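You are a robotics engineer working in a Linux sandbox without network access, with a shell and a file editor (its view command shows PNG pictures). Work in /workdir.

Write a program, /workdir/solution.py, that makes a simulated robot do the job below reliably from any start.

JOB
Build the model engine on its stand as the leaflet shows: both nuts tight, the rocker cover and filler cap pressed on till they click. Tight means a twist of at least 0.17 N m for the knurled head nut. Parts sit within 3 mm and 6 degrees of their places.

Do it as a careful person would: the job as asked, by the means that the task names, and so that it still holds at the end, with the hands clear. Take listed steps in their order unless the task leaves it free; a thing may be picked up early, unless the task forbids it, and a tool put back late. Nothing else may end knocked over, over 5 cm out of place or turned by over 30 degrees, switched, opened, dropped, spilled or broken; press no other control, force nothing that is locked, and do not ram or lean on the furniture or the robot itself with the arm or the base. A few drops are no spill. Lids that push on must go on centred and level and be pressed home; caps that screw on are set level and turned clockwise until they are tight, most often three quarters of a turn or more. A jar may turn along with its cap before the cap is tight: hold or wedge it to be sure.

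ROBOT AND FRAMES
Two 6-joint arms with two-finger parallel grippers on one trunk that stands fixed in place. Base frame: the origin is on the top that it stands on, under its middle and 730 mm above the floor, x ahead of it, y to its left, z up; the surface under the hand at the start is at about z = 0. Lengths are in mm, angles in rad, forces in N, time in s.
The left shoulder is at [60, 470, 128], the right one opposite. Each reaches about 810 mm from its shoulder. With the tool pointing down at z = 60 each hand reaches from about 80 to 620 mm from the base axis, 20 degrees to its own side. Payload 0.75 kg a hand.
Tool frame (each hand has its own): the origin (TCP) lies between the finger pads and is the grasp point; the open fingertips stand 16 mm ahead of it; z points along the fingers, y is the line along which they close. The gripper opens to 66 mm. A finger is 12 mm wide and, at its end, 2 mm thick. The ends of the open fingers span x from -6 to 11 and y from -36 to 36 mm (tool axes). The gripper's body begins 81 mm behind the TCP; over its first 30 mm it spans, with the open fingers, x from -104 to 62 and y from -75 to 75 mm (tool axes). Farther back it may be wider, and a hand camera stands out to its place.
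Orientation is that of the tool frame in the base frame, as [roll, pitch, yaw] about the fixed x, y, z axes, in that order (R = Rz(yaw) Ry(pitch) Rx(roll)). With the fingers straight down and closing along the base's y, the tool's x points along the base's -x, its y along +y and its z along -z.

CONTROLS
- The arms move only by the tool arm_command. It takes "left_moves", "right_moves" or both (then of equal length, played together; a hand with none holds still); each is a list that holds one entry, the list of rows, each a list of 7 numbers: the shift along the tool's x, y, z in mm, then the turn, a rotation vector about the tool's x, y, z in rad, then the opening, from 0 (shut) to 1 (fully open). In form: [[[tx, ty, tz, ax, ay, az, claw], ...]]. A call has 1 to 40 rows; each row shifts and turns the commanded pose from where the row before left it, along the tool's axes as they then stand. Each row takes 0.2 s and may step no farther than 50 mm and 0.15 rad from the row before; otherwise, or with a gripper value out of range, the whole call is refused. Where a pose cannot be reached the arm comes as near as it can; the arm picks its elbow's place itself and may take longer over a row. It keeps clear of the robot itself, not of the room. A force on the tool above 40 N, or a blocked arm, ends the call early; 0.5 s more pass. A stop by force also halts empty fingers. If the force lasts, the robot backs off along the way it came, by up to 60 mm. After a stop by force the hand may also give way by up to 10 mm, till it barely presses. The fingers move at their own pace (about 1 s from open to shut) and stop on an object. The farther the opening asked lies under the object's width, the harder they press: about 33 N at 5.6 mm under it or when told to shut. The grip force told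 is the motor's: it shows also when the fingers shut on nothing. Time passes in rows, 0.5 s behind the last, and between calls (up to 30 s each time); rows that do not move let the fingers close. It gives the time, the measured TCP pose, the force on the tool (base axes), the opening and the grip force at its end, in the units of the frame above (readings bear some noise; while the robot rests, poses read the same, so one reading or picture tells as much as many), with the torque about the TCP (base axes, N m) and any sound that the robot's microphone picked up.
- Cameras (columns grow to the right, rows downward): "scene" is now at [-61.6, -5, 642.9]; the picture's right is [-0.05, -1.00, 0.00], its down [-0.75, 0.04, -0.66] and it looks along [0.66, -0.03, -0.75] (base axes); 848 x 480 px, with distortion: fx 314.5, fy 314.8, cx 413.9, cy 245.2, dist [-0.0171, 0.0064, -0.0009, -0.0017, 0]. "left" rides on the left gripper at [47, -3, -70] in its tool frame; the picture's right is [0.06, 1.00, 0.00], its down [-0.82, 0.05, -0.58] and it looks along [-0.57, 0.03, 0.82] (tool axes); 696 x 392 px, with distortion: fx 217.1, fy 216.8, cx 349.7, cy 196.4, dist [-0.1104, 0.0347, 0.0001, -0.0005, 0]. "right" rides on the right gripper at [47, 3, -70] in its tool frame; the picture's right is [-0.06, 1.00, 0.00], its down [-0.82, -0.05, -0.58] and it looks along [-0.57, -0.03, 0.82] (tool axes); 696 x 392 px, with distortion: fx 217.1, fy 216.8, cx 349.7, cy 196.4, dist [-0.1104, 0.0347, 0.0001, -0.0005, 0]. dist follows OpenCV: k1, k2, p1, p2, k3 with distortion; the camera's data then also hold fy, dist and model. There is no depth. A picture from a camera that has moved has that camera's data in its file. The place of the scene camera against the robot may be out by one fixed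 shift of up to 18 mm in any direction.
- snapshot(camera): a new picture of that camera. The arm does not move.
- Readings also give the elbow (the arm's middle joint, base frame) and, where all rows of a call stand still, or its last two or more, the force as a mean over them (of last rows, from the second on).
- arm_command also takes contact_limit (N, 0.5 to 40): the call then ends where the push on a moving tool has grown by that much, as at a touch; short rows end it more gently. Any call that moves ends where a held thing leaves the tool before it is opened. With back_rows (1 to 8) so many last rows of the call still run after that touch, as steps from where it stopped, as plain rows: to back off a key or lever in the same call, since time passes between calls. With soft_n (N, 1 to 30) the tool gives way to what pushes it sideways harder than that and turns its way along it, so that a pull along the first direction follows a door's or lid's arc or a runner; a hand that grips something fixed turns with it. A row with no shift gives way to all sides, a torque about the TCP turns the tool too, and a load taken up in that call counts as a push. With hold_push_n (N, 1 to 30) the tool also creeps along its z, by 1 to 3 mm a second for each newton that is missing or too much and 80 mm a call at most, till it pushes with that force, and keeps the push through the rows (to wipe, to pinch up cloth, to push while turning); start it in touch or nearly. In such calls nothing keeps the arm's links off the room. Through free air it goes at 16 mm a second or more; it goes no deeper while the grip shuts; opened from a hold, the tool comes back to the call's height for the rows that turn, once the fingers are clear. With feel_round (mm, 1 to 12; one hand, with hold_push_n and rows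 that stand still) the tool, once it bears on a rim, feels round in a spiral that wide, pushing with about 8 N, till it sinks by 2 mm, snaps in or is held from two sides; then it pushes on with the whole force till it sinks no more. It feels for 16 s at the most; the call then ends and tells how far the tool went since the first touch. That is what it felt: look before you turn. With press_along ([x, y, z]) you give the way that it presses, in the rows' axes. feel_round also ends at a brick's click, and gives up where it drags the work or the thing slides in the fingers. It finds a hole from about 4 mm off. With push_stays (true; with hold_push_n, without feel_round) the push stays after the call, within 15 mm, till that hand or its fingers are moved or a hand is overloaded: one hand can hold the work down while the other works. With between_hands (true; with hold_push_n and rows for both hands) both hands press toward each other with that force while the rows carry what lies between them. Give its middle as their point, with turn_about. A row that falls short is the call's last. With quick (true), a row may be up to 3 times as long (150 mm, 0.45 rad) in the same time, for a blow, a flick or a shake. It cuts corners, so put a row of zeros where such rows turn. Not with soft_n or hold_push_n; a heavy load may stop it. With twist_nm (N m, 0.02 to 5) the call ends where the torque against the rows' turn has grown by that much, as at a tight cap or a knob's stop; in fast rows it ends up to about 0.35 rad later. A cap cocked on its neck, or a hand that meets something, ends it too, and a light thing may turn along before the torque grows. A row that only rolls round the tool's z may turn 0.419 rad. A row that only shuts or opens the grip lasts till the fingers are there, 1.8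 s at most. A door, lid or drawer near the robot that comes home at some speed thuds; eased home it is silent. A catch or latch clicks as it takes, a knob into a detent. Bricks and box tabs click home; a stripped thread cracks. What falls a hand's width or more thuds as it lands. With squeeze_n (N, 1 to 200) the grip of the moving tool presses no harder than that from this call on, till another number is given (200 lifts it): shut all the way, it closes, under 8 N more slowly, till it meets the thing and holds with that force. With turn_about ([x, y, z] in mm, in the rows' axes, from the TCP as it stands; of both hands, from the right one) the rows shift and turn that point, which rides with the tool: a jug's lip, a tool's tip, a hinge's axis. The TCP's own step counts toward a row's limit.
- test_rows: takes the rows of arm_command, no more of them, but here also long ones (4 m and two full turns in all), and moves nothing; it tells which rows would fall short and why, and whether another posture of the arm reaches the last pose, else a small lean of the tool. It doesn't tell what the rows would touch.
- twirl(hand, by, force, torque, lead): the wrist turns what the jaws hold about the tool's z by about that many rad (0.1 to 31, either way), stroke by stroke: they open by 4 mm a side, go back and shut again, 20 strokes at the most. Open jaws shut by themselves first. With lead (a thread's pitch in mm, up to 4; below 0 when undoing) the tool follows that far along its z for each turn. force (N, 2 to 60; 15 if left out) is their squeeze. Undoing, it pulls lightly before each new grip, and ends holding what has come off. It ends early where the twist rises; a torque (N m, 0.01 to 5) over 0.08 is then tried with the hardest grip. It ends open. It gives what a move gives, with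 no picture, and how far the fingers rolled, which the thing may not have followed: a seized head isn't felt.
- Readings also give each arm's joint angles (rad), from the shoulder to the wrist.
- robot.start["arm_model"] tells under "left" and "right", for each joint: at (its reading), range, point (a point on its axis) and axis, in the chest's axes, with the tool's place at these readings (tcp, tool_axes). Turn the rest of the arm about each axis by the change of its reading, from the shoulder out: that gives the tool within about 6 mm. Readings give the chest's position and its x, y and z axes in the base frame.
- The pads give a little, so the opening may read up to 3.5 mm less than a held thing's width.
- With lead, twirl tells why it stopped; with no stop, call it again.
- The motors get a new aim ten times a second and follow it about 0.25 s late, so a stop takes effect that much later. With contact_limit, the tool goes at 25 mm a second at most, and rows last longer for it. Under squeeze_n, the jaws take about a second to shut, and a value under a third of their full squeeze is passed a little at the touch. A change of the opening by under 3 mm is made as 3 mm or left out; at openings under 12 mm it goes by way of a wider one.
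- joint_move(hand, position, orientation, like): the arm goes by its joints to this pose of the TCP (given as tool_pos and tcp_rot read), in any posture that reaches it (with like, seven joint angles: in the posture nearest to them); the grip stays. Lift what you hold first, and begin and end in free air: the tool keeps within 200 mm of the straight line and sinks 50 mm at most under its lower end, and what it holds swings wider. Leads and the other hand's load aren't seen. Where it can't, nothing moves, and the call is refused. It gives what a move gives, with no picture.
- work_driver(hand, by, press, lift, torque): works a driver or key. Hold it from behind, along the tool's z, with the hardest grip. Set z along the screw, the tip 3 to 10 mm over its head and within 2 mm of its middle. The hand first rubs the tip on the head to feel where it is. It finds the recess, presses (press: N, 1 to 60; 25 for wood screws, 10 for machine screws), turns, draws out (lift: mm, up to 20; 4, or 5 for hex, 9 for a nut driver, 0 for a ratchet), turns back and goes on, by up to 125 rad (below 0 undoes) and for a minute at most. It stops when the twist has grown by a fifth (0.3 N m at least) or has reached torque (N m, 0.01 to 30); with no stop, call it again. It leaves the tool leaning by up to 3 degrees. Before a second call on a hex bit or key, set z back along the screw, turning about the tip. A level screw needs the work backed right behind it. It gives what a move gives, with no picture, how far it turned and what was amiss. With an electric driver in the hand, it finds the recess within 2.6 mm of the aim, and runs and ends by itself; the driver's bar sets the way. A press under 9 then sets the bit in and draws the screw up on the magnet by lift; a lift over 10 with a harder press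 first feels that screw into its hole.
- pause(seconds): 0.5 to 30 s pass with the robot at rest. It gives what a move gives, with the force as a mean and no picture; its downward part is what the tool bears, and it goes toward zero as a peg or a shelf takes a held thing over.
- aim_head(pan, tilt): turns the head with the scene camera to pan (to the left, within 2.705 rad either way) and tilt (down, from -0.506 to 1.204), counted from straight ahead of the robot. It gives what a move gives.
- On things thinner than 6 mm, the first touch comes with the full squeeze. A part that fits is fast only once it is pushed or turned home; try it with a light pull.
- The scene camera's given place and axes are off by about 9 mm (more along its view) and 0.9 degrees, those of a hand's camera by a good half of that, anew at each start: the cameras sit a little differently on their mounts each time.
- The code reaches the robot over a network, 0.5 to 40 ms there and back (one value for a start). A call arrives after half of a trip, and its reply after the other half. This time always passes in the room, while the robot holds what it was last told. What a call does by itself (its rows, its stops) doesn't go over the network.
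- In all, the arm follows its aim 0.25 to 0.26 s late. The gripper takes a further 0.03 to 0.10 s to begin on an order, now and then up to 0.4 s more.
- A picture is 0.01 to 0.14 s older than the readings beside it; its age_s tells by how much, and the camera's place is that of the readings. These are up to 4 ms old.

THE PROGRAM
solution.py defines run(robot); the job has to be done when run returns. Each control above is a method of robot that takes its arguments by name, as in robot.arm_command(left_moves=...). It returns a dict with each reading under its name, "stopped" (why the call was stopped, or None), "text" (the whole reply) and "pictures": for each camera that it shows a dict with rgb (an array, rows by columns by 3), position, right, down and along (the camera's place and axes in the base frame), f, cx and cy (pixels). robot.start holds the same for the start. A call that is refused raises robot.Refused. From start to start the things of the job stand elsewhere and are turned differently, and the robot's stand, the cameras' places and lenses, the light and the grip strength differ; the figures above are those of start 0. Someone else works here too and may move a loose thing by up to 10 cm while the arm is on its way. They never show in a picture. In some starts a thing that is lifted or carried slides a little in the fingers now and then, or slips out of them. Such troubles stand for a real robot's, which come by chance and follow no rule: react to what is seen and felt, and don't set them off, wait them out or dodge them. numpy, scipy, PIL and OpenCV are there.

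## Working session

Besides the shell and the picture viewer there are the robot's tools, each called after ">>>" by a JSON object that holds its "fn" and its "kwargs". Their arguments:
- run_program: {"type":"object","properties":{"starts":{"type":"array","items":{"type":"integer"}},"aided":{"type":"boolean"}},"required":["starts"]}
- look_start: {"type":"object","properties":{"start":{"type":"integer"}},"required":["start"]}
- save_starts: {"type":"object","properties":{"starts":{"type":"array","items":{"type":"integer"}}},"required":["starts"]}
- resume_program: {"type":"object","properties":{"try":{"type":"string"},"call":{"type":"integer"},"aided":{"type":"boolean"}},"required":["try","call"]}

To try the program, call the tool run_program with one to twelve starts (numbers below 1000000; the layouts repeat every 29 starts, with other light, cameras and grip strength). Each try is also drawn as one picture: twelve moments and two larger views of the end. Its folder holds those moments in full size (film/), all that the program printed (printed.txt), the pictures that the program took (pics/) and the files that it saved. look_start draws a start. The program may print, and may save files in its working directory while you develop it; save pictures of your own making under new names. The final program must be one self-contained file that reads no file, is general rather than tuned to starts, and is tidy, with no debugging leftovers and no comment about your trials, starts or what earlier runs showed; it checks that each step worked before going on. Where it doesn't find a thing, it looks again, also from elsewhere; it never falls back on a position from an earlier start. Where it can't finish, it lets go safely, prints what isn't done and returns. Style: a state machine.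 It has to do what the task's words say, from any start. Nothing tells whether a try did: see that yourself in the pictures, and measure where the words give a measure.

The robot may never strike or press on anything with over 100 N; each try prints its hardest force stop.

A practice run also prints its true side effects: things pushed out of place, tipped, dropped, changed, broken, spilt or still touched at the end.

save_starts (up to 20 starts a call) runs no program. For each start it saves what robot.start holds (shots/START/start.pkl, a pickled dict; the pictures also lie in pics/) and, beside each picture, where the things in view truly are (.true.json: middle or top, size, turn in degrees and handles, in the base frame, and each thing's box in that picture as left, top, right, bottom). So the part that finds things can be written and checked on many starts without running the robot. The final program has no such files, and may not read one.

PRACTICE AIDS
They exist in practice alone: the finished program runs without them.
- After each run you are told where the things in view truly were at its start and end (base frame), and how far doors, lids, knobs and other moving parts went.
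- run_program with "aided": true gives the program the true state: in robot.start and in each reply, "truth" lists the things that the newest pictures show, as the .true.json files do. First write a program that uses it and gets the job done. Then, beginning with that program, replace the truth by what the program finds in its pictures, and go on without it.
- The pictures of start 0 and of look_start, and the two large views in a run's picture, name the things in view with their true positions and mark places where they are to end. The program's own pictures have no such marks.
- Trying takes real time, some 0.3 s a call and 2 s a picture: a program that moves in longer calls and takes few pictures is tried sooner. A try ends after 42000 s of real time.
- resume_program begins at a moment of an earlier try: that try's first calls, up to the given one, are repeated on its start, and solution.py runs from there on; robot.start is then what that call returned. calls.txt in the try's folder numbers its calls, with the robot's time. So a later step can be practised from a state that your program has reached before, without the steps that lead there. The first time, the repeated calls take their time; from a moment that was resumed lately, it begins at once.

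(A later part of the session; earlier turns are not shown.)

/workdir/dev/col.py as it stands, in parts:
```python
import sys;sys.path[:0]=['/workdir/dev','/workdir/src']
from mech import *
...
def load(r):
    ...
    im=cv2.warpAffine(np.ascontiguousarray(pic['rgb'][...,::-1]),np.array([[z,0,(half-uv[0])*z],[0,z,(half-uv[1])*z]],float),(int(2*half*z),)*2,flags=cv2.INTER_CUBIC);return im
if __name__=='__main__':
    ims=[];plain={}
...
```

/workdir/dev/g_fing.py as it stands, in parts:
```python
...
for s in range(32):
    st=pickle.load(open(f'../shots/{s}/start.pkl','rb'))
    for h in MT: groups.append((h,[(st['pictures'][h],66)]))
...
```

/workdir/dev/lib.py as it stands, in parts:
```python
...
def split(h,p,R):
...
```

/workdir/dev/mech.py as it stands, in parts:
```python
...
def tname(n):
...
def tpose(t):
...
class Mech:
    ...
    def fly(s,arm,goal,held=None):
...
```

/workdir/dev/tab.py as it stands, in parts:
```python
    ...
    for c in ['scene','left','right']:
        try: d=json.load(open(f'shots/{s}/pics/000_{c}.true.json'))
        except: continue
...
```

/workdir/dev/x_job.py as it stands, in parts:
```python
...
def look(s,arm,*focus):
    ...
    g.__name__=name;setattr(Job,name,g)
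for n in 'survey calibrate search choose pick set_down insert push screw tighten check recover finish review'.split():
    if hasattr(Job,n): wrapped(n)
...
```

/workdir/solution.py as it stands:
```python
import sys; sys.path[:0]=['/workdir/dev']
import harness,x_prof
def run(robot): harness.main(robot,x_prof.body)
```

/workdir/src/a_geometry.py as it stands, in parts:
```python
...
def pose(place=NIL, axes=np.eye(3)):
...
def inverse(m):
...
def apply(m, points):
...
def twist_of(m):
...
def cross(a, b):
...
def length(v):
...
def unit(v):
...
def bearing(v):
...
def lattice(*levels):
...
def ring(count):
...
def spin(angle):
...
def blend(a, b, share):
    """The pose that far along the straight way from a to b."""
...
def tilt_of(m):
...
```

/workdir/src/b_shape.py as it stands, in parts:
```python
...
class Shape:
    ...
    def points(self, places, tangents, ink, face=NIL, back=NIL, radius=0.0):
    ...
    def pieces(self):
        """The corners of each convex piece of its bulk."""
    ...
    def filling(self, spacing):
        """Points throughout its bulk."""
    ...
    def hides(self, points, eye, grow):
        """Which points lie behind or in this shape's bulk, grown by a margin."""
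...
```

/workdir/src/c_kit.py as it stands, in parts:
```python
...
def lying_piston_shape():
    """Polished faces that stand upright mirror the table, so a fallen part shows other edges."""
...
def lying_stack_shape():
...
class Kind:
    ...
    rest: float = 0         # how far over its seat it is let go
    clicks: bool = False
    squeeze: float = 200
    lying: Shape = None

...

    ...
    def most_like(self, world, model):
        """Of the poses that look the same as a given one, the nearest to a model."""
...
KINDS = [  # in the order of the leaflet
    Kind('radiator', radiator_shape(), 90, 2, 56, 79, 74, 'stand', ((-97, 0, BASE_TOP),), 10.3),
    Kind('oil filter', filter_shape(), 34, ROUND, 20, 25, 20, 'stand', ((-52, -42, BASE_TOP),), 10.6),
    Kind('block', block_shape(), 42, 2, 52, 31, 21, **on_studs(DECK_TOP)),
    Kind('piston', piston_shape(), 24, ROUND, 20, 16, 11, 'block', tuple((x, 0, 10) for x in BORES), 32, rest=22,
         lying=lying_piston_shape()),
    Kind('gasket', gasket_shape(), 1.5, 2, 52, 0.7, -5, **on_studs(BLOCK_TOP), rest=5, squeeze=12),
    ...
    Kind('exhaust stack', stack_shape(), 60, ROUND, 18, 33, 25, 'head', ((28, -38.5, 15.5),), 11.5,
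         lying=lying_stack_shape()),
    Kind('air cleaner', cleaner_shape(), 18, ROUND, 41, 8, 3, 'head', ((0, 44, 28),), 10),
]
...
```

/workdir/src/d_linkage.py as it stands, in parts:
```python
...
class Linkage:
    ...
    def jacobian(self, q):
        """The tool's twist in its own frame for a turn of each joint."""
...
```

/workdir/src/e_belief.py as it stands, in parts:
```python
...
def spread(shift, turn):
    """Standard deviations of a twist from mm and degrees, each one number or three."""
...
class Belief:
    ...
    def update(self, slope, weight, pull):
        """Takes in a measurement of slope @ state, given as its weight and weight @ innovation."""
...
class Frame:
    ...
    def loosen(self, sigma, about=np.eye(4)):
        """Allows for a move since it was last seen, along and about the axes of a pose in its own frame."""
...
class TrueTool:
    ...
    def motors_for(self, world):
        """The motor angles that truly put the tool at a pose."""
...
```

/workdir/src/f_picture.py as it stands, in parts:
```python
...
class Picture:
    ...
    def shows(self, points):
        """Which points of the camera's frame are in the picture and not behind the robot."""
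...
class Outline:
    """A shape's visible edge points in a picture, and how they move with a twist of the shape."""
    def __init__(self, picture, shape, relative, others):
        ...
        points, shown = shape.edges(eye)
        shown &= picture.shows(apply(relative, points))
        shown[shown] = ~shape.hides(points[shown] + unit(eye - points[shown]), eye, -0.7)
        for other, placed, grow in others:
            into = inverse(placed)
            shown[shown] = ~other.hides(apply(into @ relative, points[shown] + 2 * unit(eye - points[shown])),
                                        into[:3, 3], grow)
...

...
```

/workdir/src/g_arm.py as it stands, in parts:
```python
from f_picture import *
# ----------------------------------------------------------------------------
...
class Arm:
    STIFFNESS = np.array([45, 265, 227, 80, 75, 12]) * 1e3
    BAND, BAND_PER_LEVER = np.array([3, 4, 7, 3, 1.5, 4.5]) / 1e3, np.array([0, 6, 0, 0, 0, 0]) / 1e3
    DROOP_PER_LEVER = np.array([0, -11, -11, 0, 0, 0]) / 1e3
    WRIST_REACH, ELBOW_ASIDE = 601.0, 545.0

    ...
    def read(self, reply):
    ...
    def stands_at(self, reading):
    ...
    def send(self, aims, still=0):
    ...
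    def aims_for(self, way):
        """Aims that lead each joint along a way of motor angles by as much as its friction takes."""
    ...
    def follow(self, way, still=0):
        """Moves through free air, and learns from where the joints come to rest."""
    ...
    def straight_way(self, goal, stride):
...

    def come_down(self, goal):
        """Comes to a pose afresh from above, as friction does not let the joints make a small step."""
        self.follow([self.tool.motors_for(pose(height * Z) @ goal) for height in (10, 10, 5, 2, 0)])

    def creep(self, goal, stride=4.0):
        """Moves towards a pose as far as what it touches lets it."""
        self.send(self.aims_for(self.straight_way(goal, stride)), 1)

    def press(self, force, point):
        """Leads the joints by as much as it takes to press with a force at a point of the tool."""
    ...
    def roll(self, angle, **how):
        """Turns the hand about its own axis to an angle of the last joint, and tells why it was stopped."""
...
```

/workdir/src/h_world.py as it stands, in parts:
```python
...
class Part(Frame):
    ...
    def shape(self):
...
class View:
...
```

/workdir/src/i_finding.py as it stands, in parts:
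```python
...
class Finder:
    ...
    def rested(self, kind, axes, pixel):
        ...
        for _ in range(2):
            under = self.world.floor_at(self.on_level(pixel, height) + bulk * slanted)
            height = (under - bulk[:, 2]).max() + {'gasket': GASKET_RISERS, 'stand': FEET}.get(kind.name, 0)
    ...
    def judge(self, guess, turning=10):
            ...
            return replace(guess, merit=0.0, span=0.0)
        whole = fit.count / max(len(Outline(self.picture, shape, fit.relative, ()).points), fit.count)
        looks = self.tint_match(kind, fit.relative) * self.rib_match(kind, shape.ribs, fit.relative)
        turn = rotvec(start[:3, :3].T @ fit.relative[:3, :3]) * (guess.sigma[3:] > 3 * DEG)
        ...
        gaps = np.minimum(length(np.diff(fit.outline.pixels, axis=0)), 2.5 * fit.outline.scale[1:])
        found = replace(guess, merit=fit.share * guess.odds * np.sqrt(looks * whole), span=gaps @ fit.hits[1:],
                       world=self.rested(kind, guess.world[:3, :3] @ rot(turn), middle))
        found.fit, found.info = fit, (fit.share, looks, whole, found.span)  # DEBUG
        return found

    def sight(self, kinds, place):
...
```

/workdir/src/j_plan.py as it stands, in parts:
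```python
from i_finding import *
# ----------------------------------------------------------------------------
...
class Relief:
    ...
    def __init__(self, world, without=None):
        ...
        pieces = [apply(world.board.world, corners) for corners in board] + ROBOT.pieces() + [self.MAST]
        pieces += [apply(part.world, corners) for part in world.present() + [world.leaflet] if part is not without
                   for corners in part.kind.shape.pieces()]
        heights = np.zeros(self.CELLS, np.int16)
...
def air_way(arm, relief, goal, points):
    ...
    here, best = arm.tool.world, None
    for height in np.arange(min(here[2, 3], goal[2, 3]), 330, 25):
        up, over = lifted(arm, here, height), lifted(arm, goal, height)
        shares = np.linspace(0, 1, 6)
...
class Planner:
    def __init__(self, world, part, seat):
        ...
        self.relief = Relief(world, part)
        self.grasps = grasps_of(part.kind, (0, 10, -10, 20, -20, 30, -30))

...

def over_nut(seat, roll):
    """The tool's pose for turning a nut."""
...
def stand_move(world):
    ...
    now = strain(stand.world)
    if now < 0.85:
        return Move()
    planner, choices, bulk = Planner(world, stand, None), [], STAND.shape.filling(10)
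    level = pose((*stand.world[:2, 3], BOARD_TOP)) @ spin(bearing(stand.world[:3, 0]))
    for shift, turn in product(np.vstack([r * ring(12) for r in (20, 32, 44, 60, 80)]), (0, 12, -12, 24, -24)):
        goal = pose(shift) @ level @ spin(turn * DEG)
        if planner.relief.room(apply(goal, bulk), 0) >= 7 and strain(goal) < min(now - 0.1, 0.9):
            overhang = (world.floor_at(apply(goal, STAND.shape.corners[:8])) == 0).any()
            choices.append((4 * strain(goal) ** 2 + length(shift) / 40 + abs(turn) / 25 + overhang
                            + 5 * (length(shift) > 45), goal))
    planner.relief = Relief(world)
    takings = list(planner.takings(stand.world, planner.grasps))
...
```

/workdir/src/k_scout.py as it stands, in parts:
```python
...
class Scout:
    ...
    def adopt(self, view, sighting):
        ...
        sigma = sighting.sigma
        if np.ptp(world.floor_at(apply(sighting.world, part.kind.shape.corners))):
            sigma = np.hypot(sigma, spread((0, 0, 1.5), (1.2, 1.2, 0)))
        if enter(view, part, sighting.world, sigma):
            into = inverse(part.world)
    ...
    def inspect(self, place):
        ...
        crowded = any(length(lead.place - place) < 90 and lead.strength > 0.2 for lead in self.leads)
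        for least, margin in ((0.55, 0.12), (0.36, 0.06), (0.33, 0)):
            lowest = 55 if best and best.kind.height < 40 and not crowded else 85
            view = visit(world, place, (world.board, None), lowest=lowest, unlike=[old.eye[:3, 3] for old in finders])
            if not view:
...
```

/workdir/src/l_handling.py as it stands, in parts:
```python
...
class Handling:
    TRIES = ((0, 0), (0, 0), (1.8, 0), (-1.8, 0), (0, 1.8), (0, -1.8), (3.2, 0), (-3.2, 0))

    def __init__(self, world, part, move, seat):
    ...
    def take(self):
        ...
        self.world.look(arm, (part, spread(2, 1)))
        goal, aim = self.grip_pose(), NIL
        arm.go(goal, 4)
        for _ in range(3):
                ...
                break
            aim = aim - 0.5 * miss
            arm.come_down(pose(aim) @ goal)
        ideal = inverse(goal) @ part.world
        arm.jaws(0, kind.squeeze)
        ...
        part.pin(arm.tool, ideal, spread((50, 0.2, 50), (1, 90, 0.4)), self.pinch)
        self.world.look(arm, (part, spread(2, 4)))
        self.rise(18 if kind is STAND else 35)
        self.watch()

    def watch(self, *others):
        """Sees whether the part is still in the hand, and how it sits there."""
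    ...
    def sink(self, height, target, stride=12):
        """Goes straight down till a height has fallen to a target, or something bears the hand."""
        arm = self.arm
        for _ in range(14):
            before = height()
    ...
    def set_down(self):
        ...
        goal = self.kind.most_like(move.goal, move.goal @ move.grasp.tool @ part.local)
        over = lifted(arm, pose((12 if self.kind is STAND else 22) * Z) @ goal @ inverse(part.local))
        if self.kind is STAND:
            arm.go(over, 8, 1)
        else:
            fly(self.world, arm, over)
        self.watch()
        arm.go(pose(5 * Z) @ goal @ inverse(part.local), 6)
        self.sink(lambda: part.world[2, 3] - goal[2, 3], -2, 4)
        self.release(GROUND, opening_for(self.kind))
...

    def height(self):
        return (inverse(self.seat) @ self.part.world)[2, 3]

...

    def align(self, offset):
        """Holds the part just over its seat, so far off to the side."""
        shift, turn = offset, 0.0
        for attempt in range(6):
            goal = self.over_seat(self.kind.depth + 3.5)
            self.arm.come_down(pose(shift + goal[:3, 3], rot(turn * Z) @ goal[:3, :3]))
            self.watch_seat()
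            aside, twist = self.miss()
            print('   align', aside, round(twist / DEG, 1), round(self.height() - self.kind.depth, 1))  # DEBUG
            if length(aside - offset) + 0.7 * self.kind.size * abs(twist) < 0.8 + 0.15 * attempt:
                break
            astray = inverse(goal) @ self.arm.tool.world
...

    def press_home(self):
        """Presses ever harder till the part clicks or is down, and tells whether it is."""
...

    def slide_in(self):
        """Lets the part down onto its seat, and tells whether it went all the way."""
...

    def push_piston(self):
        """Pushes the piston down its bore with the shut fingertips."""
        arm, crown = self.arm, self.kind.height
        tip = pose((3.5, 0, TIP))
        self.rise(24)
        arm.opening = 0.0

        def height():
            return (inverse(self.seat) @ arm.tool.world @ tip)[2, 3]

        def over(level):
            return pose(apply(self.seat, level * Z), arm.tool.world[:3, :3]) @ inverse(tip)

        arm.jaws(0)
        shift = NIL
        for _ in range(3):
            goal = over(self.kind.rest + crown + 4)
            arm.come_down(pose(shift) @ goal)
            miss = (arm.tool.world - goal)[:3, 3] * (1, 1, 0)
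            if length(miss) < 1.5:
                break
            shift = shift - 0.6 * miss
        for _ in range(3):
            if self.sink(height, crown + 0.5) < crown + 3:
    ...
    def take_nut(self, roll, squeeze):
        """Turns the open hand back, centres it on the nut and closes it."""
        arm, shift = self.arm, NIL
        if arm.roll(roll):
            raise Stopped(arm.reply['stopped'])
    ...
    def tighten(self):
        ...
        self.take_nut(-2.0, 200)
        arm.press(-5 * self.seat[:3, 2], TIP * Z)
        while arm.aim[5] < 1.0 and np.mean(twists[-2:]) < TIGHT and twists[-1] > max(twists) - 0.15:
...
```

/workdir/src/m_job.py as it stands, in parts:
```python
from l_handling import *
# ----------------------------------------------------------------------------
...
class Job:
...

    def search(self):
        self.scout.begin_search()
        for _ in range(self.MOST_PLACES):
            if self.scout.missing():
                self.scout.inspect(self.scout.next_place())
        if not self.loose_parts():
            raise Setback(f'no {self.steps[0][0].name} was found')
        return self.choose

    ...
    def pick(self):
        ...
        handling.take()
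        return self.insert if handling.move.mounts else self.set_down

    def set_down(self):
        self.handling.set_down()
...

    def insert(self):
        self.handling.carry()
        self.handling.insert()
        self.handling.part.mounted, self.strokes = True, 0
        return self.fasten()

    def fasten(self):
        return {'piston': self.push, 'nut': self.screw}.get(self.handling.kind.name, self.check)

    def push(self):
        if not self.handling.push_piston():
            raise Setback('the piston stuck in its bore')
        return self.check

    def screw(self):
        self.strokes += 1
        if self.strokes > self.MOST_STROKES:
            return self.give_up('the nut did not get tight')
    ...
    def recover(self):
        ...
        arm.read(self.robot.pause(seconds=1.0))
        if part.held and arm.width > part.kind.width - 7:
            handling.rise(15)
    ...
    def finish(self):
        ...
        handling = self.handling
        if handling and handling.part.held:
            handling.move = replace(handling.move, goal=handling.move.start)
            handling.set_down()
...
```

View /workdir/pics/a.png

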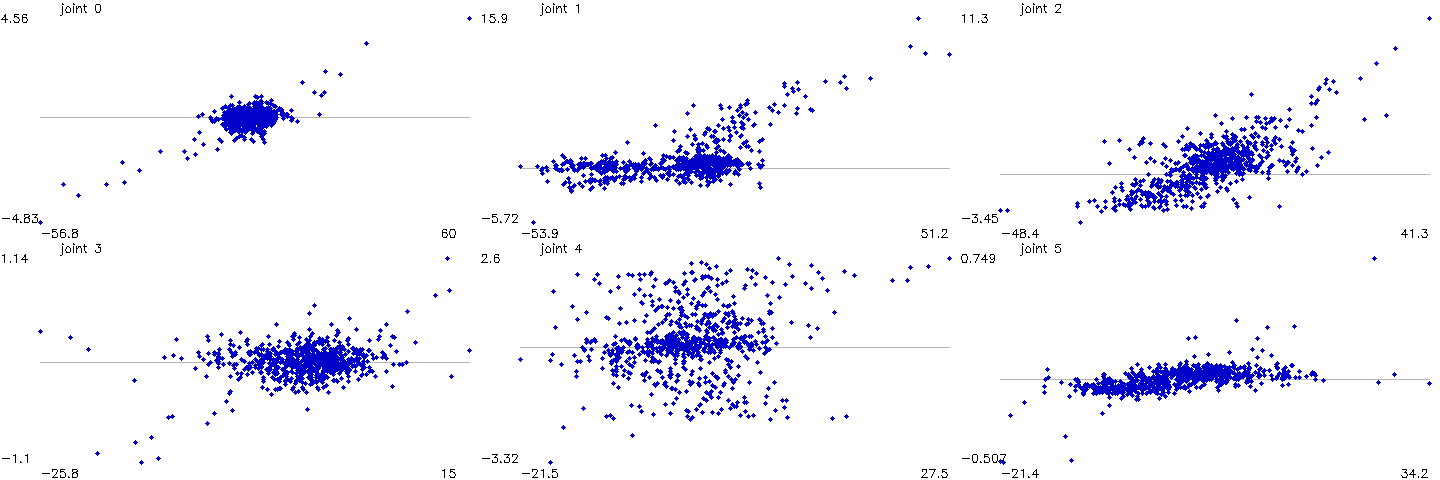

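```bash
cd /workdir && cat > dev/sub.py <<'EOF'
import re
def path(p): return '/workdir/src/'+p+'.py' if '/' not in p else p
def sub(p,a,b,n=1):
    p=path(p);s=open(p).read();assert a in s,(p,a);open(p,'w').write(s.replace(a,b) if n==0 else s.replace(a,b,n))
def redef(p,name,new,nth=0):
    """replace a def/class (by name) with new text ('' deletes)"""
    p=path(p);L=open(p).read().split('\n');i=[i for i,l in enumerate(L) if re.match(rf'\s*(def|class) {name}\b',l)][nth];ind=len(L[i])-len(L[i].lstrip());j=i+1
    while j<len(L) and (not L[j].strip() or len(L[j])-len(L[j].lstrip())>ind): j+=1
    if new:
        while not L[j-1].strip(): j-=1
    L[i:j]=new.strip('\n').split('\n') if new else [];open(p,'w').write('\n'.join(L).rstrip('\n')+'\n')
EOF
cat > /tmp/e1.py <<'EOF'
import sys;sys.path.insert(0,'/workdir/dev')
from sub import *
sub('g_arm','[45, 265, 227, 80, 75, 12]','[70, 250, 215, 80, 75, 12]')
redef('g_arm','come_down','''
    def come_down(self, goal):
        """Comes to a pose afresh from above, each joint from the same side, as friction allows no small step."""
        q = self.tool.motors_for(goal)
        away = self.tool.motors_for(pose(11 * Z) @ goal) - q
        away += np.where(away < -0.004, -1, 1) * np.maximum(self.LEAST_RUN - np.abs(away), 0)
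        self.follow([q + share * away for share in (1, 1, 1, 0.65, 0.3, 0)])
''')
sub('g_arm','''    WRIST_REACH, ELBOW_ASIDE''','''    LEAST_RUN = np.array([8, 0, 0, 12, 12, 16]) / 1e3
    WRIST_REACH, ELBOW_ASIDE''')
redef('g_arm','creep','')
redef('g_arm','press','''
    def push(self, goal, force=NIL, point=NIL):
        """Goes towards a pose as far as it can, with so much more lead as a force at a point of the tool takes."""
        force = self.tool.world[:3, :3].T @ force
        lead = self.linkage.jacobian(self.motors).T @ np.r_[force, cross(point, force)] / self.STIFFNESS
        self.send([aim + lead for aim in self.aims_for(self.straight_way(goal, 6))], 1)
''')
sub('f_picture','''        shown &= picture.shows(apply(relative, points))
        shown[shown] = ~shape.hides(points[shown] + unit(eye - points[shown]), eye, -0.7)
''','''        shown[shown] = ~shape.hides(points[shown] + unit(eye - points[shown]), eye, -0.7)
        self.facing = shown.sum()
        shown &= picture.shows(apply(relative, points))
''')
sub('i_finding','''        whole = fit.count / max(len(Outline(self.picture, shape, fit.relative, ()).points), fit.count)
''','''        whole = fit.count / fit.outline.facing
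''')
sub('i_finding','''        found = replace(guess, merit=fit.share * guess.odds * np.sqrt(looks * whole), span=gaps @ fit.hits[1:],
                       world=self.rested(kind, guess.world[:3, :3] @ rot(turn), middle))
        found.fit, found.info = fit, (fit.share, looks, whole, found.span)  # DEBUG
        return found
''','''        return replace(guess, merit=fit.share * guess.odds * np.sqrt(looks * whole), span=gaps @ fit.hits[1:],
                       world=self.rested(kind, guess.world[:3, :3] @ rot(turn), middle))
''')
sub('i_finding','''self.on_level(pixel, height) + bulk * slanted)''','''self.on_level(pixel, height) + bulk * (1 if slanted else 0.5))''')
sub('k_scout','''        if np.ptp(world.floor_at(apply(sighting.world, part.kind.shape.corners))):
            sigma = np.hypot(sigma, spread((0, 0, 1.5), (1.2, 1.2, 0)))
''','''        if np.ptp(world.floor_at(apply(sighting.world, 1.2 * part.kind.shape.corners))):
            sigma = np.hypot(sigma, spread(3 if part.kind.ways == ROUND else 1.5, (1.2, 1.2, 0)))
''')
sub('k_scout','''            lowest = 55 if best and best.kind.height < 40 and not crowded else 85
''','''            lowest = 55 if best and best.kind.height < 40 and not crowded else max(85, tallest + 25)
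''')
sub('k_scout','''        for least, margin in (''','''        tallest = max(kind.height for kind in self.missing())
        for least, margin in (''')
sub('j_plan','''        pieces += [apply(part.world, corners) for part in world.present() + [world.leaflet] if part is not without
                   for corners in part.kind.shape.pieces()]''','''        pieces += [apply(part.world, corners) for part in {world.stand, world.leaflet, *world.present()} - {without}
                   for corners in part.kind.shape.pieces()]''')
sub('j_plan','''    for height in np.arange(min(here[2, 3], goal[2, 3]), 330, 25):
''','''    lowest = min(here[2, 3], goal[2, 3], 300)
    if length((goal - here)[:2, 3]) > 40:
        lowest = max(lowest, 80 - (points @ here[2, :3]).min())
    for height in np.arange(lowest, 330, 25):
''')
sub('j_plan','''(0, 10, -10, 20, -20, 30, -30))''','''(0, 10, -10, 20, -20, 30, -30) + (40, -40) * (part.kind.ways == 2))''')
sub('j_plan','''def over_nut(''','''FINGERTIP = np.array([2.5, WIDEST / 2 + 2, TIP])


def piston_push(world, seat):
    """An arm, its axes and the fingertip with which it can go down a bore."""
    relief, options = Relief(world), []
    for arm, side, lean, heading in product(world.arms, (-1, 1), (0, 12, -12), range(0, 360, 15)):
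        tip, axes = FINGERTIP * (1, side, 1), seat[:3, :3] @ rot(heading * DEG * Z) @ DOWN @ rot(lean * DEG * Y)
        tool = pose(apply(seat, 31 * Z) - axes @ tip, axes)
        travel = twist_of(inverse(arm.tool.world) @ tool)
        cost = awkwardness(arm, relief, tool, 30, hand_points(WIDEST)) + abs(lean) / 10
        options.append((cost + length(travel[:3]) / 400 + length(travel[3:]) / 8, arm, axes, tip))
    cost, arm, axes, tip = min(options, key=lambda option: option[0])
    return arm if cost < np.inf else None, axes, tip


def over_nut(''')
sub('j_plan','''    level = pose((*stand.world[:2, 3], BOARD_TOP)) @ spin(bearing(stand.world[:3, 0]))
    for shift, turn in product(np.vstack([r * ring(12) for r in (20, 32, 44, 60, 80)]), (0, 12, -12, 24, -24)):
        goal = pose(shift) @ level @ spin(turn * DEG)
        if planner.relief.room(apply(goal, bulk), 0) >= 7 and strain(goal) < min(now - 0.1, 0.9):
            overhang = (world.floor_at(apply(goal, STAND.shape.corners[:8])) == 0).any()
            choices.append((4 * strain(goal) ** 2 + length(shift) / 40 + abs(turn) / 25 + overhang
                            + 5 * (length(shift) > 45), goal))
''','''    feet = STAND.shape.corners[:8] * 0.9
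    for shift, turn in product(np.vstack([r * ring(16) for r in (20, 30, 42, 60, 80)]), (0, 12, -12, 22, -22)):
        goal = pose(stand.world[:3, 3] + shift, rot(turn * DEG * Z) @ stand.world[:3, :3])
        room = min(planner.relief.room(apply(blend(stand.world, goal, share), bulk) + 6 * Z, 0) for share in (0.5, 1))
        if room >= 7 and (after := strain(goal)) < min(now - 0.1, 0.9):
            over_edge = (world.floor_at(apply(goal, feet)) != world.floor_at(apply(stand.world, feet))).any()
            choices.append((4 * after ** 2 + length(shift) / 40 + abs(turn) / 25 + 7 / room + 3 * over_edge
                            + 4 * (length(shift) > 45), goal))
''')
sub('j_plan','if now < 0.85:','if now < 0.8:')
sub('c_kit','''    clicks: bool = False
''','''    force: float = 0        # how hard it may be pushed to make it start
    clicks: bool = False
''')
sub('c_kit','''((-97, 0, BASE_TOP),), 10.3),''','''((-97, 0, BASE_TOP),), 10.3, force=10),''')
sub('c_kit','''((-52, -42, BASE_TOP),), 10.6),''','''((-52, -42, BASE_TOP),), 10.6, force=20),''')
sub('c_kit','''         lying=lying_piston_shape()),''','''         force=20, lying=lying_piston_shape()),''')
sub('c_kit','''         lying=lying_stack_shape()),''','''         force=20, lying=lying_stack_shape()),''')
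sub('c_kit','''((0, 44, 28),), 10),''','''((0, 44, 28),), 10, force=20),''')
sub('l_handling','''    TRIES = ((0, 0), (0, 0), (1.8, 0), (-1.8, 0), (0, 1.8), (0, -1.8), (3.2, 0), (-3.2, 0))
''','''    OFFSETS, MOST_TRIES = lattice(*[np.arange(-4, 4.1, 0.25)] * 2, [0]), 10
''')
sub('l_handling','''        self.world.look(arm, (part, spread(2, 4)))
        self.rise(18 if kind is STAND else 35)
        self.watch()
''','''        self.world.look(arm, (part, spread(2, 4)))
        if kind is not STAND:
            self.rise(35)
            self.watch()
''')
redef('l_handling','sink','''
    def sink(self, point, height, target, most=0, stride=12):
        """Takes a point of the tool down till a height has fallen to a target, and pushes harder where held back."""
        arm, down, force = self.arm, -self.seat[:3, 2], 0
        while height() > target and force <= most and not self.clicked:
            before = height()
            step = np.clip(before - target + 2, 3, min(stride, 6) if force else stride)
            arm.push(pose(step * down) @ arm.tool.world, force * down, point)
            print(f'      sink {step:.1f} F{force} -> {height():.1f}', self.miss()[0], arm.force)  # DEBUG
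            if before - height() < 0.35 * step:
                force += 5
        return height()

    def lower(self, target, most=0, stride=12):
        return self.sink(self.part.local[:3, 3], self.height, target, most, stride)

    @property
    def clicked(self):
        return self.kind.clicks and 'snap' in self.arm.heard
''')
sub('l_handling','''        over = lifted(arm, pose((12 if self.kind is STAND else 22) * Z) @ goal @ inverse(part.local))
        if self.kind is STAND:
            arm.go(over, 8, 1)
        else:
            fly(self.world, arm, over)
''','''        fly(self.world, arm, lifted(arm, pose(22 * Z) @ goal @ inverse(part.local)))
''')
sub('l_handling','''self.sink(lambda: part.world[2, 3] - goal[2, 3], -2, 4)''','''self.sink(NIL, lambda: part.world[2, 3] - goal[2, 3], -1, stride=4)''')
sub('l_handling','''    def height(self):
        return (inverse(self.seat)''','''    def drag(self):
        """Slides the stand along the board, as it is too heavy to lift."""
        arm, stand, force = self.arm, self.part, 3
        for _ in range(10):
            goal = self.move.goal @ inverse(stand.local)
            way = (goal - arm.tool.world)[:3, 3] * (1, 1, 0)
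            if length(way) < 6 or force > 15:
                break
            arm.push(blend(arm.tool.world, goal, min(20 / length(way), 1)), force * unit(way), TIP * Z)
            print(f'      drag F{force}', way, (goal - arm.tool.world)[:3, 3], arm.force)  # DEBUG
            force += 3 * (length((goal - arm.tool.world)[:2, 3]) > length(way) - 4)
        self.release(GROUND, WIDEST)
        stand.loosen(spread((4, 4, 1), (0.7, 0.7, 2)))
        self.rise(60)
        stand.found = self.world.look(arm, (stand, SHIFTED)).shows(stand)

    def height(self):
        return (inverse(self.seat)''')
redef('l_handling','align','''
    def align(self, offset):
        """Holds the part just over its seat, so far off to the side."""
        for attempt in range(6):
            self.arm.come_down(pose(offset) @ self.over_seat(self.kind.depth + 4))
            self.watch_seat()
            aside, twist = self.miss()
            print('   align', offset, aside, round(twist / DEG, 1), round(self.height() - self.kind.depth, 1))  # DEBUG
            if length(aside - offset) + 0.7 * self.kind.size * abs(twist) < 0.8 + 0.15 * attempt:
                break
''')
redef('l_handling','press_home','')
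redef('l_handling','slide_in','''
    def slide_in(self, force):
        """Lets the part down onto its seat and presses it home, and tells whether it went all the way."""
        kind = self.kind
        if self.lower(kind.depth - 4, force) > kind.depth - 4 and not kind.clicks:
            return False
        if kind.rest:
            self.lower(kind.rest + 1.5, kind.force + 5)
        elif length(self.miss()[0]) < 5 and (kind.clicks or self.lower(-3, 5) > 1.5):
            self.lower(-3, 25, 5)
        self.jolted()
        self.watch_seat()
        return self.clicked if kind.clicks else self.height() < kind.rest + 4 and length(self.miss()[0]) < 4.5
''')
redef('l_handling','insert','''
    def insert(self):
        """Tries the likeliest place for the seat that it has not yet tried, till the part goes in."""
        chance = (1 + (length(self.OFFSETS) / 1.2) ** 2) ** -2
        for attempt in range(self.MOST_TRIES):
            self.align(self.OFFSETS[chance.argmax()])
            chance *= 1 - 0.85 * np.exp(-(length(self.OFFSETS - self.miss()[0]) / 1.1) ** 2)
            if self.slide_in(min(5 + 5 * attempt, self.kind.force)):
                self.release(self.host, self.kind.width + 8)
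                resting = self.kind.most_like(self.spot, self.part.local)
                self.part.put(self.host, resting, spread((0.4, 0.4, 0.2 + self.kind.rest / 3), 0.4))
                return
            self.jolted()
            self.rise(self.kind.depth + 10 - self.height())
            self.watch_seat()
        raise Setback(f'the {self.kind.name} would not go onto its seat')
''')
redef('l_handling','push_piston','''
    def push_piston(self):
        """Pushes the piston down its bore with one fingertip, and tells whether it is down."""
        world, crown = self.world, self.kind.height
        self.rise(45)
        arm, axes, tip = piston_push(world, self.seat)
        if not arm:
            raise Setback('no finger can reach into the bore')
        self.arm, arm.opening = arm, WIDEST

        def over(height):
            return pose(apply(self.seat, (crown + height) * Z) - axes @ tip, axes)

        park(world, arm)
        fly(world, arm, lifted(arm, over(self.kind.rest + 30)))
        world.look(arm, (world.stand, NUDGED), (self.host, None))
        for _ in range(4):
            arm.come_down(goal := over(self.kind.rest + 4))
            if length((arm.tool.world - goal)[:2, 3]) < 1.3:
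                break
        self.jolted()
        return self.sink(tip, lambda: apply(inverse(self.seat) @ arm.tool.world, tip)[2] - crown, 0.5, 20) < 3.5
''')
sub('l_handling','''        arm, shift = self.arm, NIL
        if arm.roll(roll):''','''        arm = self.arm
        if arm.roll(roll):''')
sub('l_handling','''            arm.come_down(pose(shift) @ goal)
            shift = shift - 0.5 * (arm.tool.world - goal)[:3, 3]
''','''            arm.come_down(goal)
''')
sub('l_handling','''arm.press(-5 * self.seat[:3, 2], TIP * Z)''','''arm.push(arm.tool.world, -5 * self.seat[:3, 2], TIP * Z)''')
sub('l_handling','''        goal, aim = self.grip_pose(), NIL
''','''        goal = self.grip_pose()
''')
sub('l_handling','''            aim = aim - 0.5 * miss
            arm.come_down(pose(aim) @ goal)
''','''            arm.come_down(goal)
''')
sub('m_job','''    def search(self):
        self.scout.begin_search()
''','''    def search(self):
        if self.scout.missing(large=True):
            park(self.world)
            self.scout.survey(0.15 * (self.setbacks % 3 - 1))
        if not self.world.stand.found:
            raise Setback('the stand was not found')
        self.scout.begin_search()
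''')
sub('m_job','''        if not self.loose_parts():
            return self.search
        self.moves''','''        if not self.loose_parts() or not world.stand.found:
            return self.search
        self.moves''')
sub('m_job','''        return self.insert if handling.move.mounts else self.set_down

    def set_down(self):''','''        if handling.kind is STAND:
            return self.drag
        return self.insert if handling.move.mounts else self.set_down

    def drag(self):
        self.handling.drag()
        return self.choose

    def set_down(self):''')
sub('m_job','''        if part.held and arm.width > part.kind.width - 7:''','''        if part.held and part.kind is not STAND and arm.width > part.kind.width - 7:''')
sub('m_job','''        if handling and handling.part.held:
''','''        if handling and handling.part.held and handling.kind is STAND:
            handling.release(GROUND, WIDEST)
        elif handling and handling.part.held:
''')
sub('/workdir/dev/x_job.py','pick set_down','pick drag set_down')
EOF
python3 /tmp/e1.py; cat > dev/t_plan.py <<'EOF'
from col import *
from m_job import *
import json
def true_world(s):
    st=pickle.load(open(f'shots/{s}/start.pkl','rb'));T={}
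    class F: start=st
    for c in('scene','left','right'):
        try: T.update({(t['name'],tuple(t['centre'])):t for t in json.load(open(f'shots/{s}/pics/000_{c}.true.json'))['things']})
        except FileNotFoundError: pass
    w=World(F)
    for a in w.arms: a.stands_at(PARKED[a.side])
    g=tpose([t for t in T.values() if tname(t['name'])=='gasket'][0]);w.board.local=pose(g[:3,3]*(1,1,0),g[:3,:3])@spin(90*DEG)@pose((-30,-212,0));w.leaflet.put(w.board,pose((178,0,0)),spread(1,1))
    for t in T.values():
        k=tname(t['name'])
        if not k: continue
        p=next(p for p in [w.stand]+w.parts if p.name==k and not p.found);P=tpose(t)
        if t['tilt']>3:
            out,_=w.edge_near(np.array(t['centre']));A=rot(t['tilt']*DEG*cross(Z,out))@rot(t['yaw']*DEG*Z);P=pose(t['centre'],A)@pose(-p.kind.height/2*Z)
        p.put(GROUND,P,spread(1,1));p.found=True
    return w
if __name__=='__main__':
  for r in sys.argv[1:]:
    w=true_world(r);t0=time.time();m=stand_move(w);o=[]
    if m.arm: o.append(f'STAND {time.time()-t0:.0f}s {m.arm.side} {m.cost:.1f} {(m.goal-m.start)[:2,3]} {twist_of(inverse(m.start)@m.goal)[5]/DEG:.0f}');w.stand.local=m.goal
    for k in KINDS:
        for seat in k.seats:
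            ps=sorted([p for p in w.parts if p.kind is k and p.found and not p.mounted],key=lambda part: (round(tilt_of(part.world)), part.middle[0]))
            p=(ps or [p for p in w.parts if p.kind is k and not p.mounted])[0];S=w.named(k.host).world@pose(seat);d=[]
            for i in range(4*bool(ps)):
                T0=tilt_of(p.world)/DEG;m=Planner(w,p,S).next_move()
                if not m.arm: d.append('NO');break
                if not m.mounts or m.cost>2.9 or i: d.append(f'T{T0:.0f}'*int(T0>3)+f'{m.arm.side[0]}{m.cost:.1f}/'+','.join(str(round(180-tilt_of(e@m.grasp.tool)/DEG)) for e in (m.start,m.goal)[m.mounts:]))
                if m.mounts: break
                p.local=m.goal if tilt_of(m.goal)>.7 else pose((*m.goal[:2,3],9))@spin(bearing(m.goal[:3,0]))
            if d: o.append(k.name[-5:]+':'+'>'.join(d))
            p.put(w.named(k.host),pose(seat),spread(1,1));p.mounted=p.found=True
            if k.name=='piston':
                a,ax,tip=piston_push(w,S)
                if not a or ax[2,2]>-.99: o.append('push'+('12' if a else 'NO'))
    print(r,*o,flush=True)
EOF
export OMP_NUM_THREADS=1; (python3 dev/t_plan.py $(seq 0 13) > /tmp/a.txt 2>&1 &  python3 dev/t_plan.py $(seq 14 28) > /tmp/b.txt 2>&1; wait); cat /tmp/a.txt /tmp/b.txt
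```

```text
0 ilter:r4.5/30
1 iston:T90l4.4/38,52>r0.5/0 iston:T90l4.5/38,52>r0.5/0
2 STAND 5s right 12.1 [-73.9  30.6] -22 block:l3.1/40 nut:T180r9.8/38,52>T90r3.8/45,45>r0.7/0
3 STAND 4s right 5.0 [-16.1 -38.8] -22
4 eaner:T25r2.1/10,15>r1.0/10
5 STAND 4s right 3.4 [-11.5  27.7] -12
6 STAND 7s right 4.2 [-16.1  38.8] -22 iston:T90l4.3/45,45>l1.0/10 iston:T90l8.1/22,22>T90l4.3/45,45>l1.3/10
7 STAND 3s right 4.3 [-30.   0.] -22 ilter:T90l5.1/45,45>l1.9/20
8 ilter:T90l7.9/15,15>T90l5.0/45,45>l1.9/10
9 iston:T90l4.0/38,52>r0.5/0 iston:T90l4.5/38,52>r0.5/0
10 iator:l3.6/40 ilter:l4.3/0,0>r3.4/0 iston:T90l4.4/45,45>l1.2/10
11 STAND 4s right 3.0 [-21.2 -21.2] 0 block:l3.0/30 iston:T90l4.7/38,52>r0.7/0 cover:T12r2.3/12,0>r0.8/0
12 iston:T90r6.3/33,53>r0.5/0 eaner:T25r2.0/10,15>r1.0/10
13
14 STAND 3s right 3.7 [-18.5   7.7] 12
15
16 STAND 3s right 3.7 [-42.   0.] 0 iston:T90r5.2/40,52>r0.5/0 eaner:T14r2.0/6,8>r1.1/10
17 iston:T90l4.5/38,52>r0.5/0
18 STAND 3s right 3.4 [-14.1 -14.1] -22 cover:T18r2.8/18,0>r0.8/0
19 iston:T90l4.4/38,52>r0.5/0
20 STAND 3s right 5.3 [-38.8  16.1] 12 ilter:l3.0/0,0>r2.0/20 stack:T90r5.0/45,45>r1.5/20
21 STAND 5s left 4.9 [-27.7  11.5] 12 cover:T10r1.8/0,10>r0.7/0
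22 ilter:l3.3/0 nut:T54r3.1/9,45>r0.7/0
23
24 r cap:T38r1.7/23,15>r0.5/0
25
26
27
28 iston:T90l4.3/45,45>l0.7/0
```

```bash
cd /workdir && sed -i 's/x_prof/x_job/g' solution.py; cat > /tmp/t.py <<'EOF'
import sys;sys.path[:0]=['/workdir/dev']
from t_plan import *
w=true_world(2);stand=w.stand
for p in w.present(): print(p.name,p.middle,end=';')
needs={}
for part in w.present():
    if part.kind.host == 'stand' and part.kind.ways != ROUND:
        planner = Planner(w, part, None);over = pose(part.kind.seats[0]) @ pose((part.kind.depth + 15) * Z)
        ts=list(planner.takings(part.world, planner.grasps));print(part.name,len(ts))
        needs[part.name]=[(move.arm, over @ turn @ move.grasp.tool) for turn in part.kind.alike for move in ts]
rel=Relief(w,stand);bulk=STAND.shape.filling(10)
for sh in ((0,42),(16,39),(23,55),(0,60),(30,74),(57,57),(0,80)):
  for turn in(0,-22,-40):
    goal = pose(stand.world[:3, 3] + (*sh,0), rot(turn * DEG * Z) @ stand.world[:3, :3])
    print(sh,turn,rel.room(apply(goal,bulk)+6*Z,0),{k:round(float(min(a.strain(goal@t) for a,t in v)),2) for k,v in needs.items()})
EOF
python3 /tmp/t.py
```

```text
stand [ 269.  -163.8   36. ];radiator [452. 283.  54.];oil filter [264. 108.  26.];block [477. 165.  30.];piston [207.  18.  21.];piston [232. -45.  21.];piston [223. 285.  21.];piston [271. 306.  21.];gasket [392.  165.   18.8];head [ 457.5 -252.    22.5];nut [ 396. -458.    7.];nut [ 336. -281.   16.];rocker cover [ 210.  -301.    17.5];filler cap [ 470. -378.   16.];exhaust stack [ 387. -274.   39.];air cleaner [ 295. -361.   18.];radiator 9
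block 7
gasket 7
head 7
(0, 42) 0 3 {'radiator': 0.54, 'block': 2.19, 'gasket': 1.81, 'head': 0.0}
(0, 42) -22 0 {'radiator': 0.0, 'block': 0.86, 'gasket': 0.43, 'head': 0.0}
(0, 42) -40 0 {'radiator': 0.0, 'block': 0.11, 'gasket': 0.0, 'head': 0.0}
(16, 39) 0 3 {'radiator': 0.64, 'block': 2.41, 'gasket': 2.04, 'head': 0.0}
(16, 39) -22 0 {'radiator': 0.0, 'block': 1.1, 'gasket': 0.67, 'head': 0.0}
(16, 39) -40 0 {'radiator': 0.0, 'block': 0.34, 'gasket': 0.06, 'head': 0.0}
(23, 55) 0 0 {'radiator': 0.02, 'block': 1.88, 'gasket': 1.5, 'head': 0.0}
(23, 55) -22 0 {'radiator': 0.0, 'block': 0.59, 'gasket': 0.15, 'head': 0.0}
(23, 55) -40 0 {'radiator': 0.0, 'block': 0.03, 'gasket': 0.0, 'head': 0.0}
(0, 60) 0 0 {'radiator': 0.0, 'block': 1.53, 'gasket': 1.14, 'head': 0.0}
(0, 60) -22 0 {'radiator': 0.0, 'block': 0.21, 'gasket': 0.0, 'head': 0.0}
(0, 60) -40 0 {'radiator': 0.0, 'block': 0.0, 'gasket': 0.0, 'head': 0.0}
(30, 74) 0 0 {'radiator': 0.0, 'block': 1.25, 'gasket': 0.86, 'head': 0.0}
(30, 74) -22 0 {'radiator': 0.0, 'block': 0.0, 'gasket': 0.0, 'head': 0.0}
(30, 74) -40 0 {'radiator': 0.0, 'block': 0.0, 'gasket': 0.0, 'head': 0.0}
(57, 57) 0 0 {'radiator': 0.0, 'block': 2.12, 'gasket': 1.74, 'head': 0.0}
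(57, 57) -22 0 {'radiator': 0.0, 'block': 0.87, 'gasket': 0.44, 'head': 0.0}
(57, 57) -40 0 {'radiator': 0.0, 'block': 0.38, 'gasket': 0.0, 'head': 0.0}
(0, 80) 0 0 {'radiator': 0.0, 'block': 0.8, 'gasket': 0.4, 'head': 0.0}
(0, 80) -22 0 {'radiator': 0.0, 'block': 0.0, 'gasket': 0.0, 'head': 0.0}
(0, 80) -40 0 {'radiator': 0.0, 'block': 0.0, 'gasket': 0.0, 'head': 0.0}
```

>>> {"fn": "run_program", "kwargs": {"starts": [26,14], "aided": true}}

```text
start 26: the program ran to its end; ended at 416 s after 270 calls; force stops 0; side effects: none; picture: runs/019_start26/film.png
truly, at the start (base frame, mm): engine display stand middle [362.0, -39.0, 70.0], turned -90.0 degrees; model engine block middle [463.0, 96.0, 30.0], turned 86.0 degrees; model piston middle [303.0, 182.0, 21.0], turned -160.0 degrees; model piston middle [243.0, 259.0, 21.0], turned -155.0 degrees; model piston middle [462.0, 225.0, 21.0], turned 145.0 degrees; model head gasket middle [392.0, 165.0, 19.0], turned -90.0 degrees; model cylinder head middle [461.0, -252.0, 28.0], turned -90.0 degrees; model air cleaner middle [271.0, -227.0, 18.0], turned 59.0 degrees; model exhaust stack middle [437.0, -425.0, 39.0], turned -2.0 degrees; model radiator core middle [452.0, 283.0, 54.0], turned -90.0 degrees; model oil filter middle [210.0, 171.0, 26.0], turned 34.0 degrees; knurled head nut middle [260.0, 116.0, 16.0], turned -149.0 degrees; knurled head nut middle [248.0, 3.0, 16.0], turned -48.0 degrees; model rocker cover middle [216.0, -343.0, 21.0], turned -48.0 degrees; model filler cap middle [373.0, -238.0, 16.0], turned 26.0 degrees; engine project board middle [362.0, -47.0, 12.0], turned -90.0 degrees
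truly, at the end (base frame, mm): engine display stand middle [363.0, -48.0, 70.0], turned -93.0 degrees; model engine block middle [363.0, -57.0, 74.0], turned 86.0 degrees; model piston middle [507.0, 300.0, 21.0], turned -83.0 degrees; model piston middle [303.0, 182.0, 21.0], turned -160.0 degrees; model piston middle [360.0, -94.0, 82.0], turned 143.0 degrees; model piston middle [462.0, 225.0, 21.0], turned 145.0 degrees; model head gasket middle [392.0, 165.0, 19.0], turned -90.0 degrees; model cylinder head middle [461.0, -252.0, 28.0], turned -90.0 degrees; model air cleaner middle [271.0, -227.0, 18.0], turned 59.0 degrees; model exhaust stack middle [437.0, -425.0, 39.0], turned -2.0 degrees; model radiator core middle [368.0, 41.0, 70.0], turned -93.0 degrees; model oil filter middle [324.0, -2.0, 42.0], turned -59.0 degrees; knurled head nut middle [260.0, 116.0, 16.0], turned -149.0 degrees; knurled head nut middle [248.0, 3.0, 16.0], turned -48.0 degrees; model rocker cover middle [216.0, -343.0, 21.0], turned -48.0 degrees; model filler cap middle [373.0, -238.0, 16.0], turned 26.0 degrees
LEFT ['piston', 'piston', 'piston', 'piston', 'gasket', 'head', 'nut', 'nut', 'rocker cover', 'filler cap', 'exhaust stack', 'air cleaner'] stopped in row 3 (right hand): the held thing left the tool; the commanded pose is now the measured one

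start 14: the program ran to its end; ended at 380 s after 252 calls; force stops 0; side effects: none; picture: runs/019_start14/film.png
truly, at the start (base frame, mm): engine display stand middle [404.0, -19.0, 70.0], turned -99.0 degrees; model engine block middle [473.0, 177.0, 30.0], turned -90.0 degrees; model piston middle [242.0, 26.0, 21.0], turned -99.0 degrees; model piston middle [219.0, 123.0, 21.0], turned 135.0 degrees; model piston middle [289.0, 338.0, 21.0], turned -89.0 degrees; model piston middle [262.0, -78.0, 21.0], turned 100.0 degrees; model head gasket middle [388.0, 177.0, 19.0], turned -90.0 degrees; model cylinder head middle [456.0, -240.0, 28.0], turned -90.0 degrees; model air cleaner middle [354.0, -332.0, 18.0], turned -139.0 degrees; model exhaust stack middle [230.0, -310.0, 39.0], turned -37.0 degrees; model radiator core middle [448.0, 295.0, 54.0], turned -90.0 degrees; model oil filter middle [248.0, 286.0, 26.0], turned 120.0 degrees; knurled head nut middle [487.0, -351.0, 16.0], turned 40.0 degrees; knurled head nut middle [506.0, -446.0, 7.0], turned 39.0 degrees; model rocker cover middle [267.0, -396.0, 21.0], turned -138.0 degrees; model filler cap middle [232.0, -13.0, 16.0], turned -62.0 degrees
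truly, at the end (base frame, mm): engine display stand middle [377.0, -1.0, 70.0], turned -84.0 degrees; model engine block middle [377.0, -9.0, 74.0], turned 96.0 degrees; model piston middle [242.0, 26.0, 21.0], turned -99.0 degrees; model piston middle [373.0, 28.0, 82.0], turned 147.0 degrees; model piston middle [289.0, 338.0, 21.0], turned -89.0 degrees; model piston middle [262.0, -78.0, 21.0], turned 100.0 degrees; model head gasket middle [388.0, 177.0, 19.0], turned -90.0 degrees; model cylinder head middle [456.0, -241.0, 28.0], turned -90.0 degrees; model air cleaner middle [354.0, -332.0, 18.0], turned -139.0 degrees; model exhaust stack middle [230.0, -310.0, 39.0], turned -37.0 degrees; model radiator core middle [368.0, 87.0, 70.0], turned -84.0 degrees; model oil filter middle [331.0, 38.0, 42.0], turned -174.0 degrees; knurled head nut middle [487.0, -352.0, 16.0], turned 40.0 degrees; knurled head nut middle [506.0, -446.0, 7.0], turned 39.0 degrees; model rocker cover middle [267.0, -396.0, 21.0], turned -138.0 degrees; model filler cap middle [232.0, -13.0, 16.0], turned -62.0 degrees
LEFT ['piston', 'piston', 'piston', 'piston', 'gasket', 'head', 'nut', 'nut', 'rocker cover', 'filler cap', 'exhaust stack', 'air cleaner'] stopped in row 4 (left hand): the held thing left the tool; the commanded pose is now the measured one
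```

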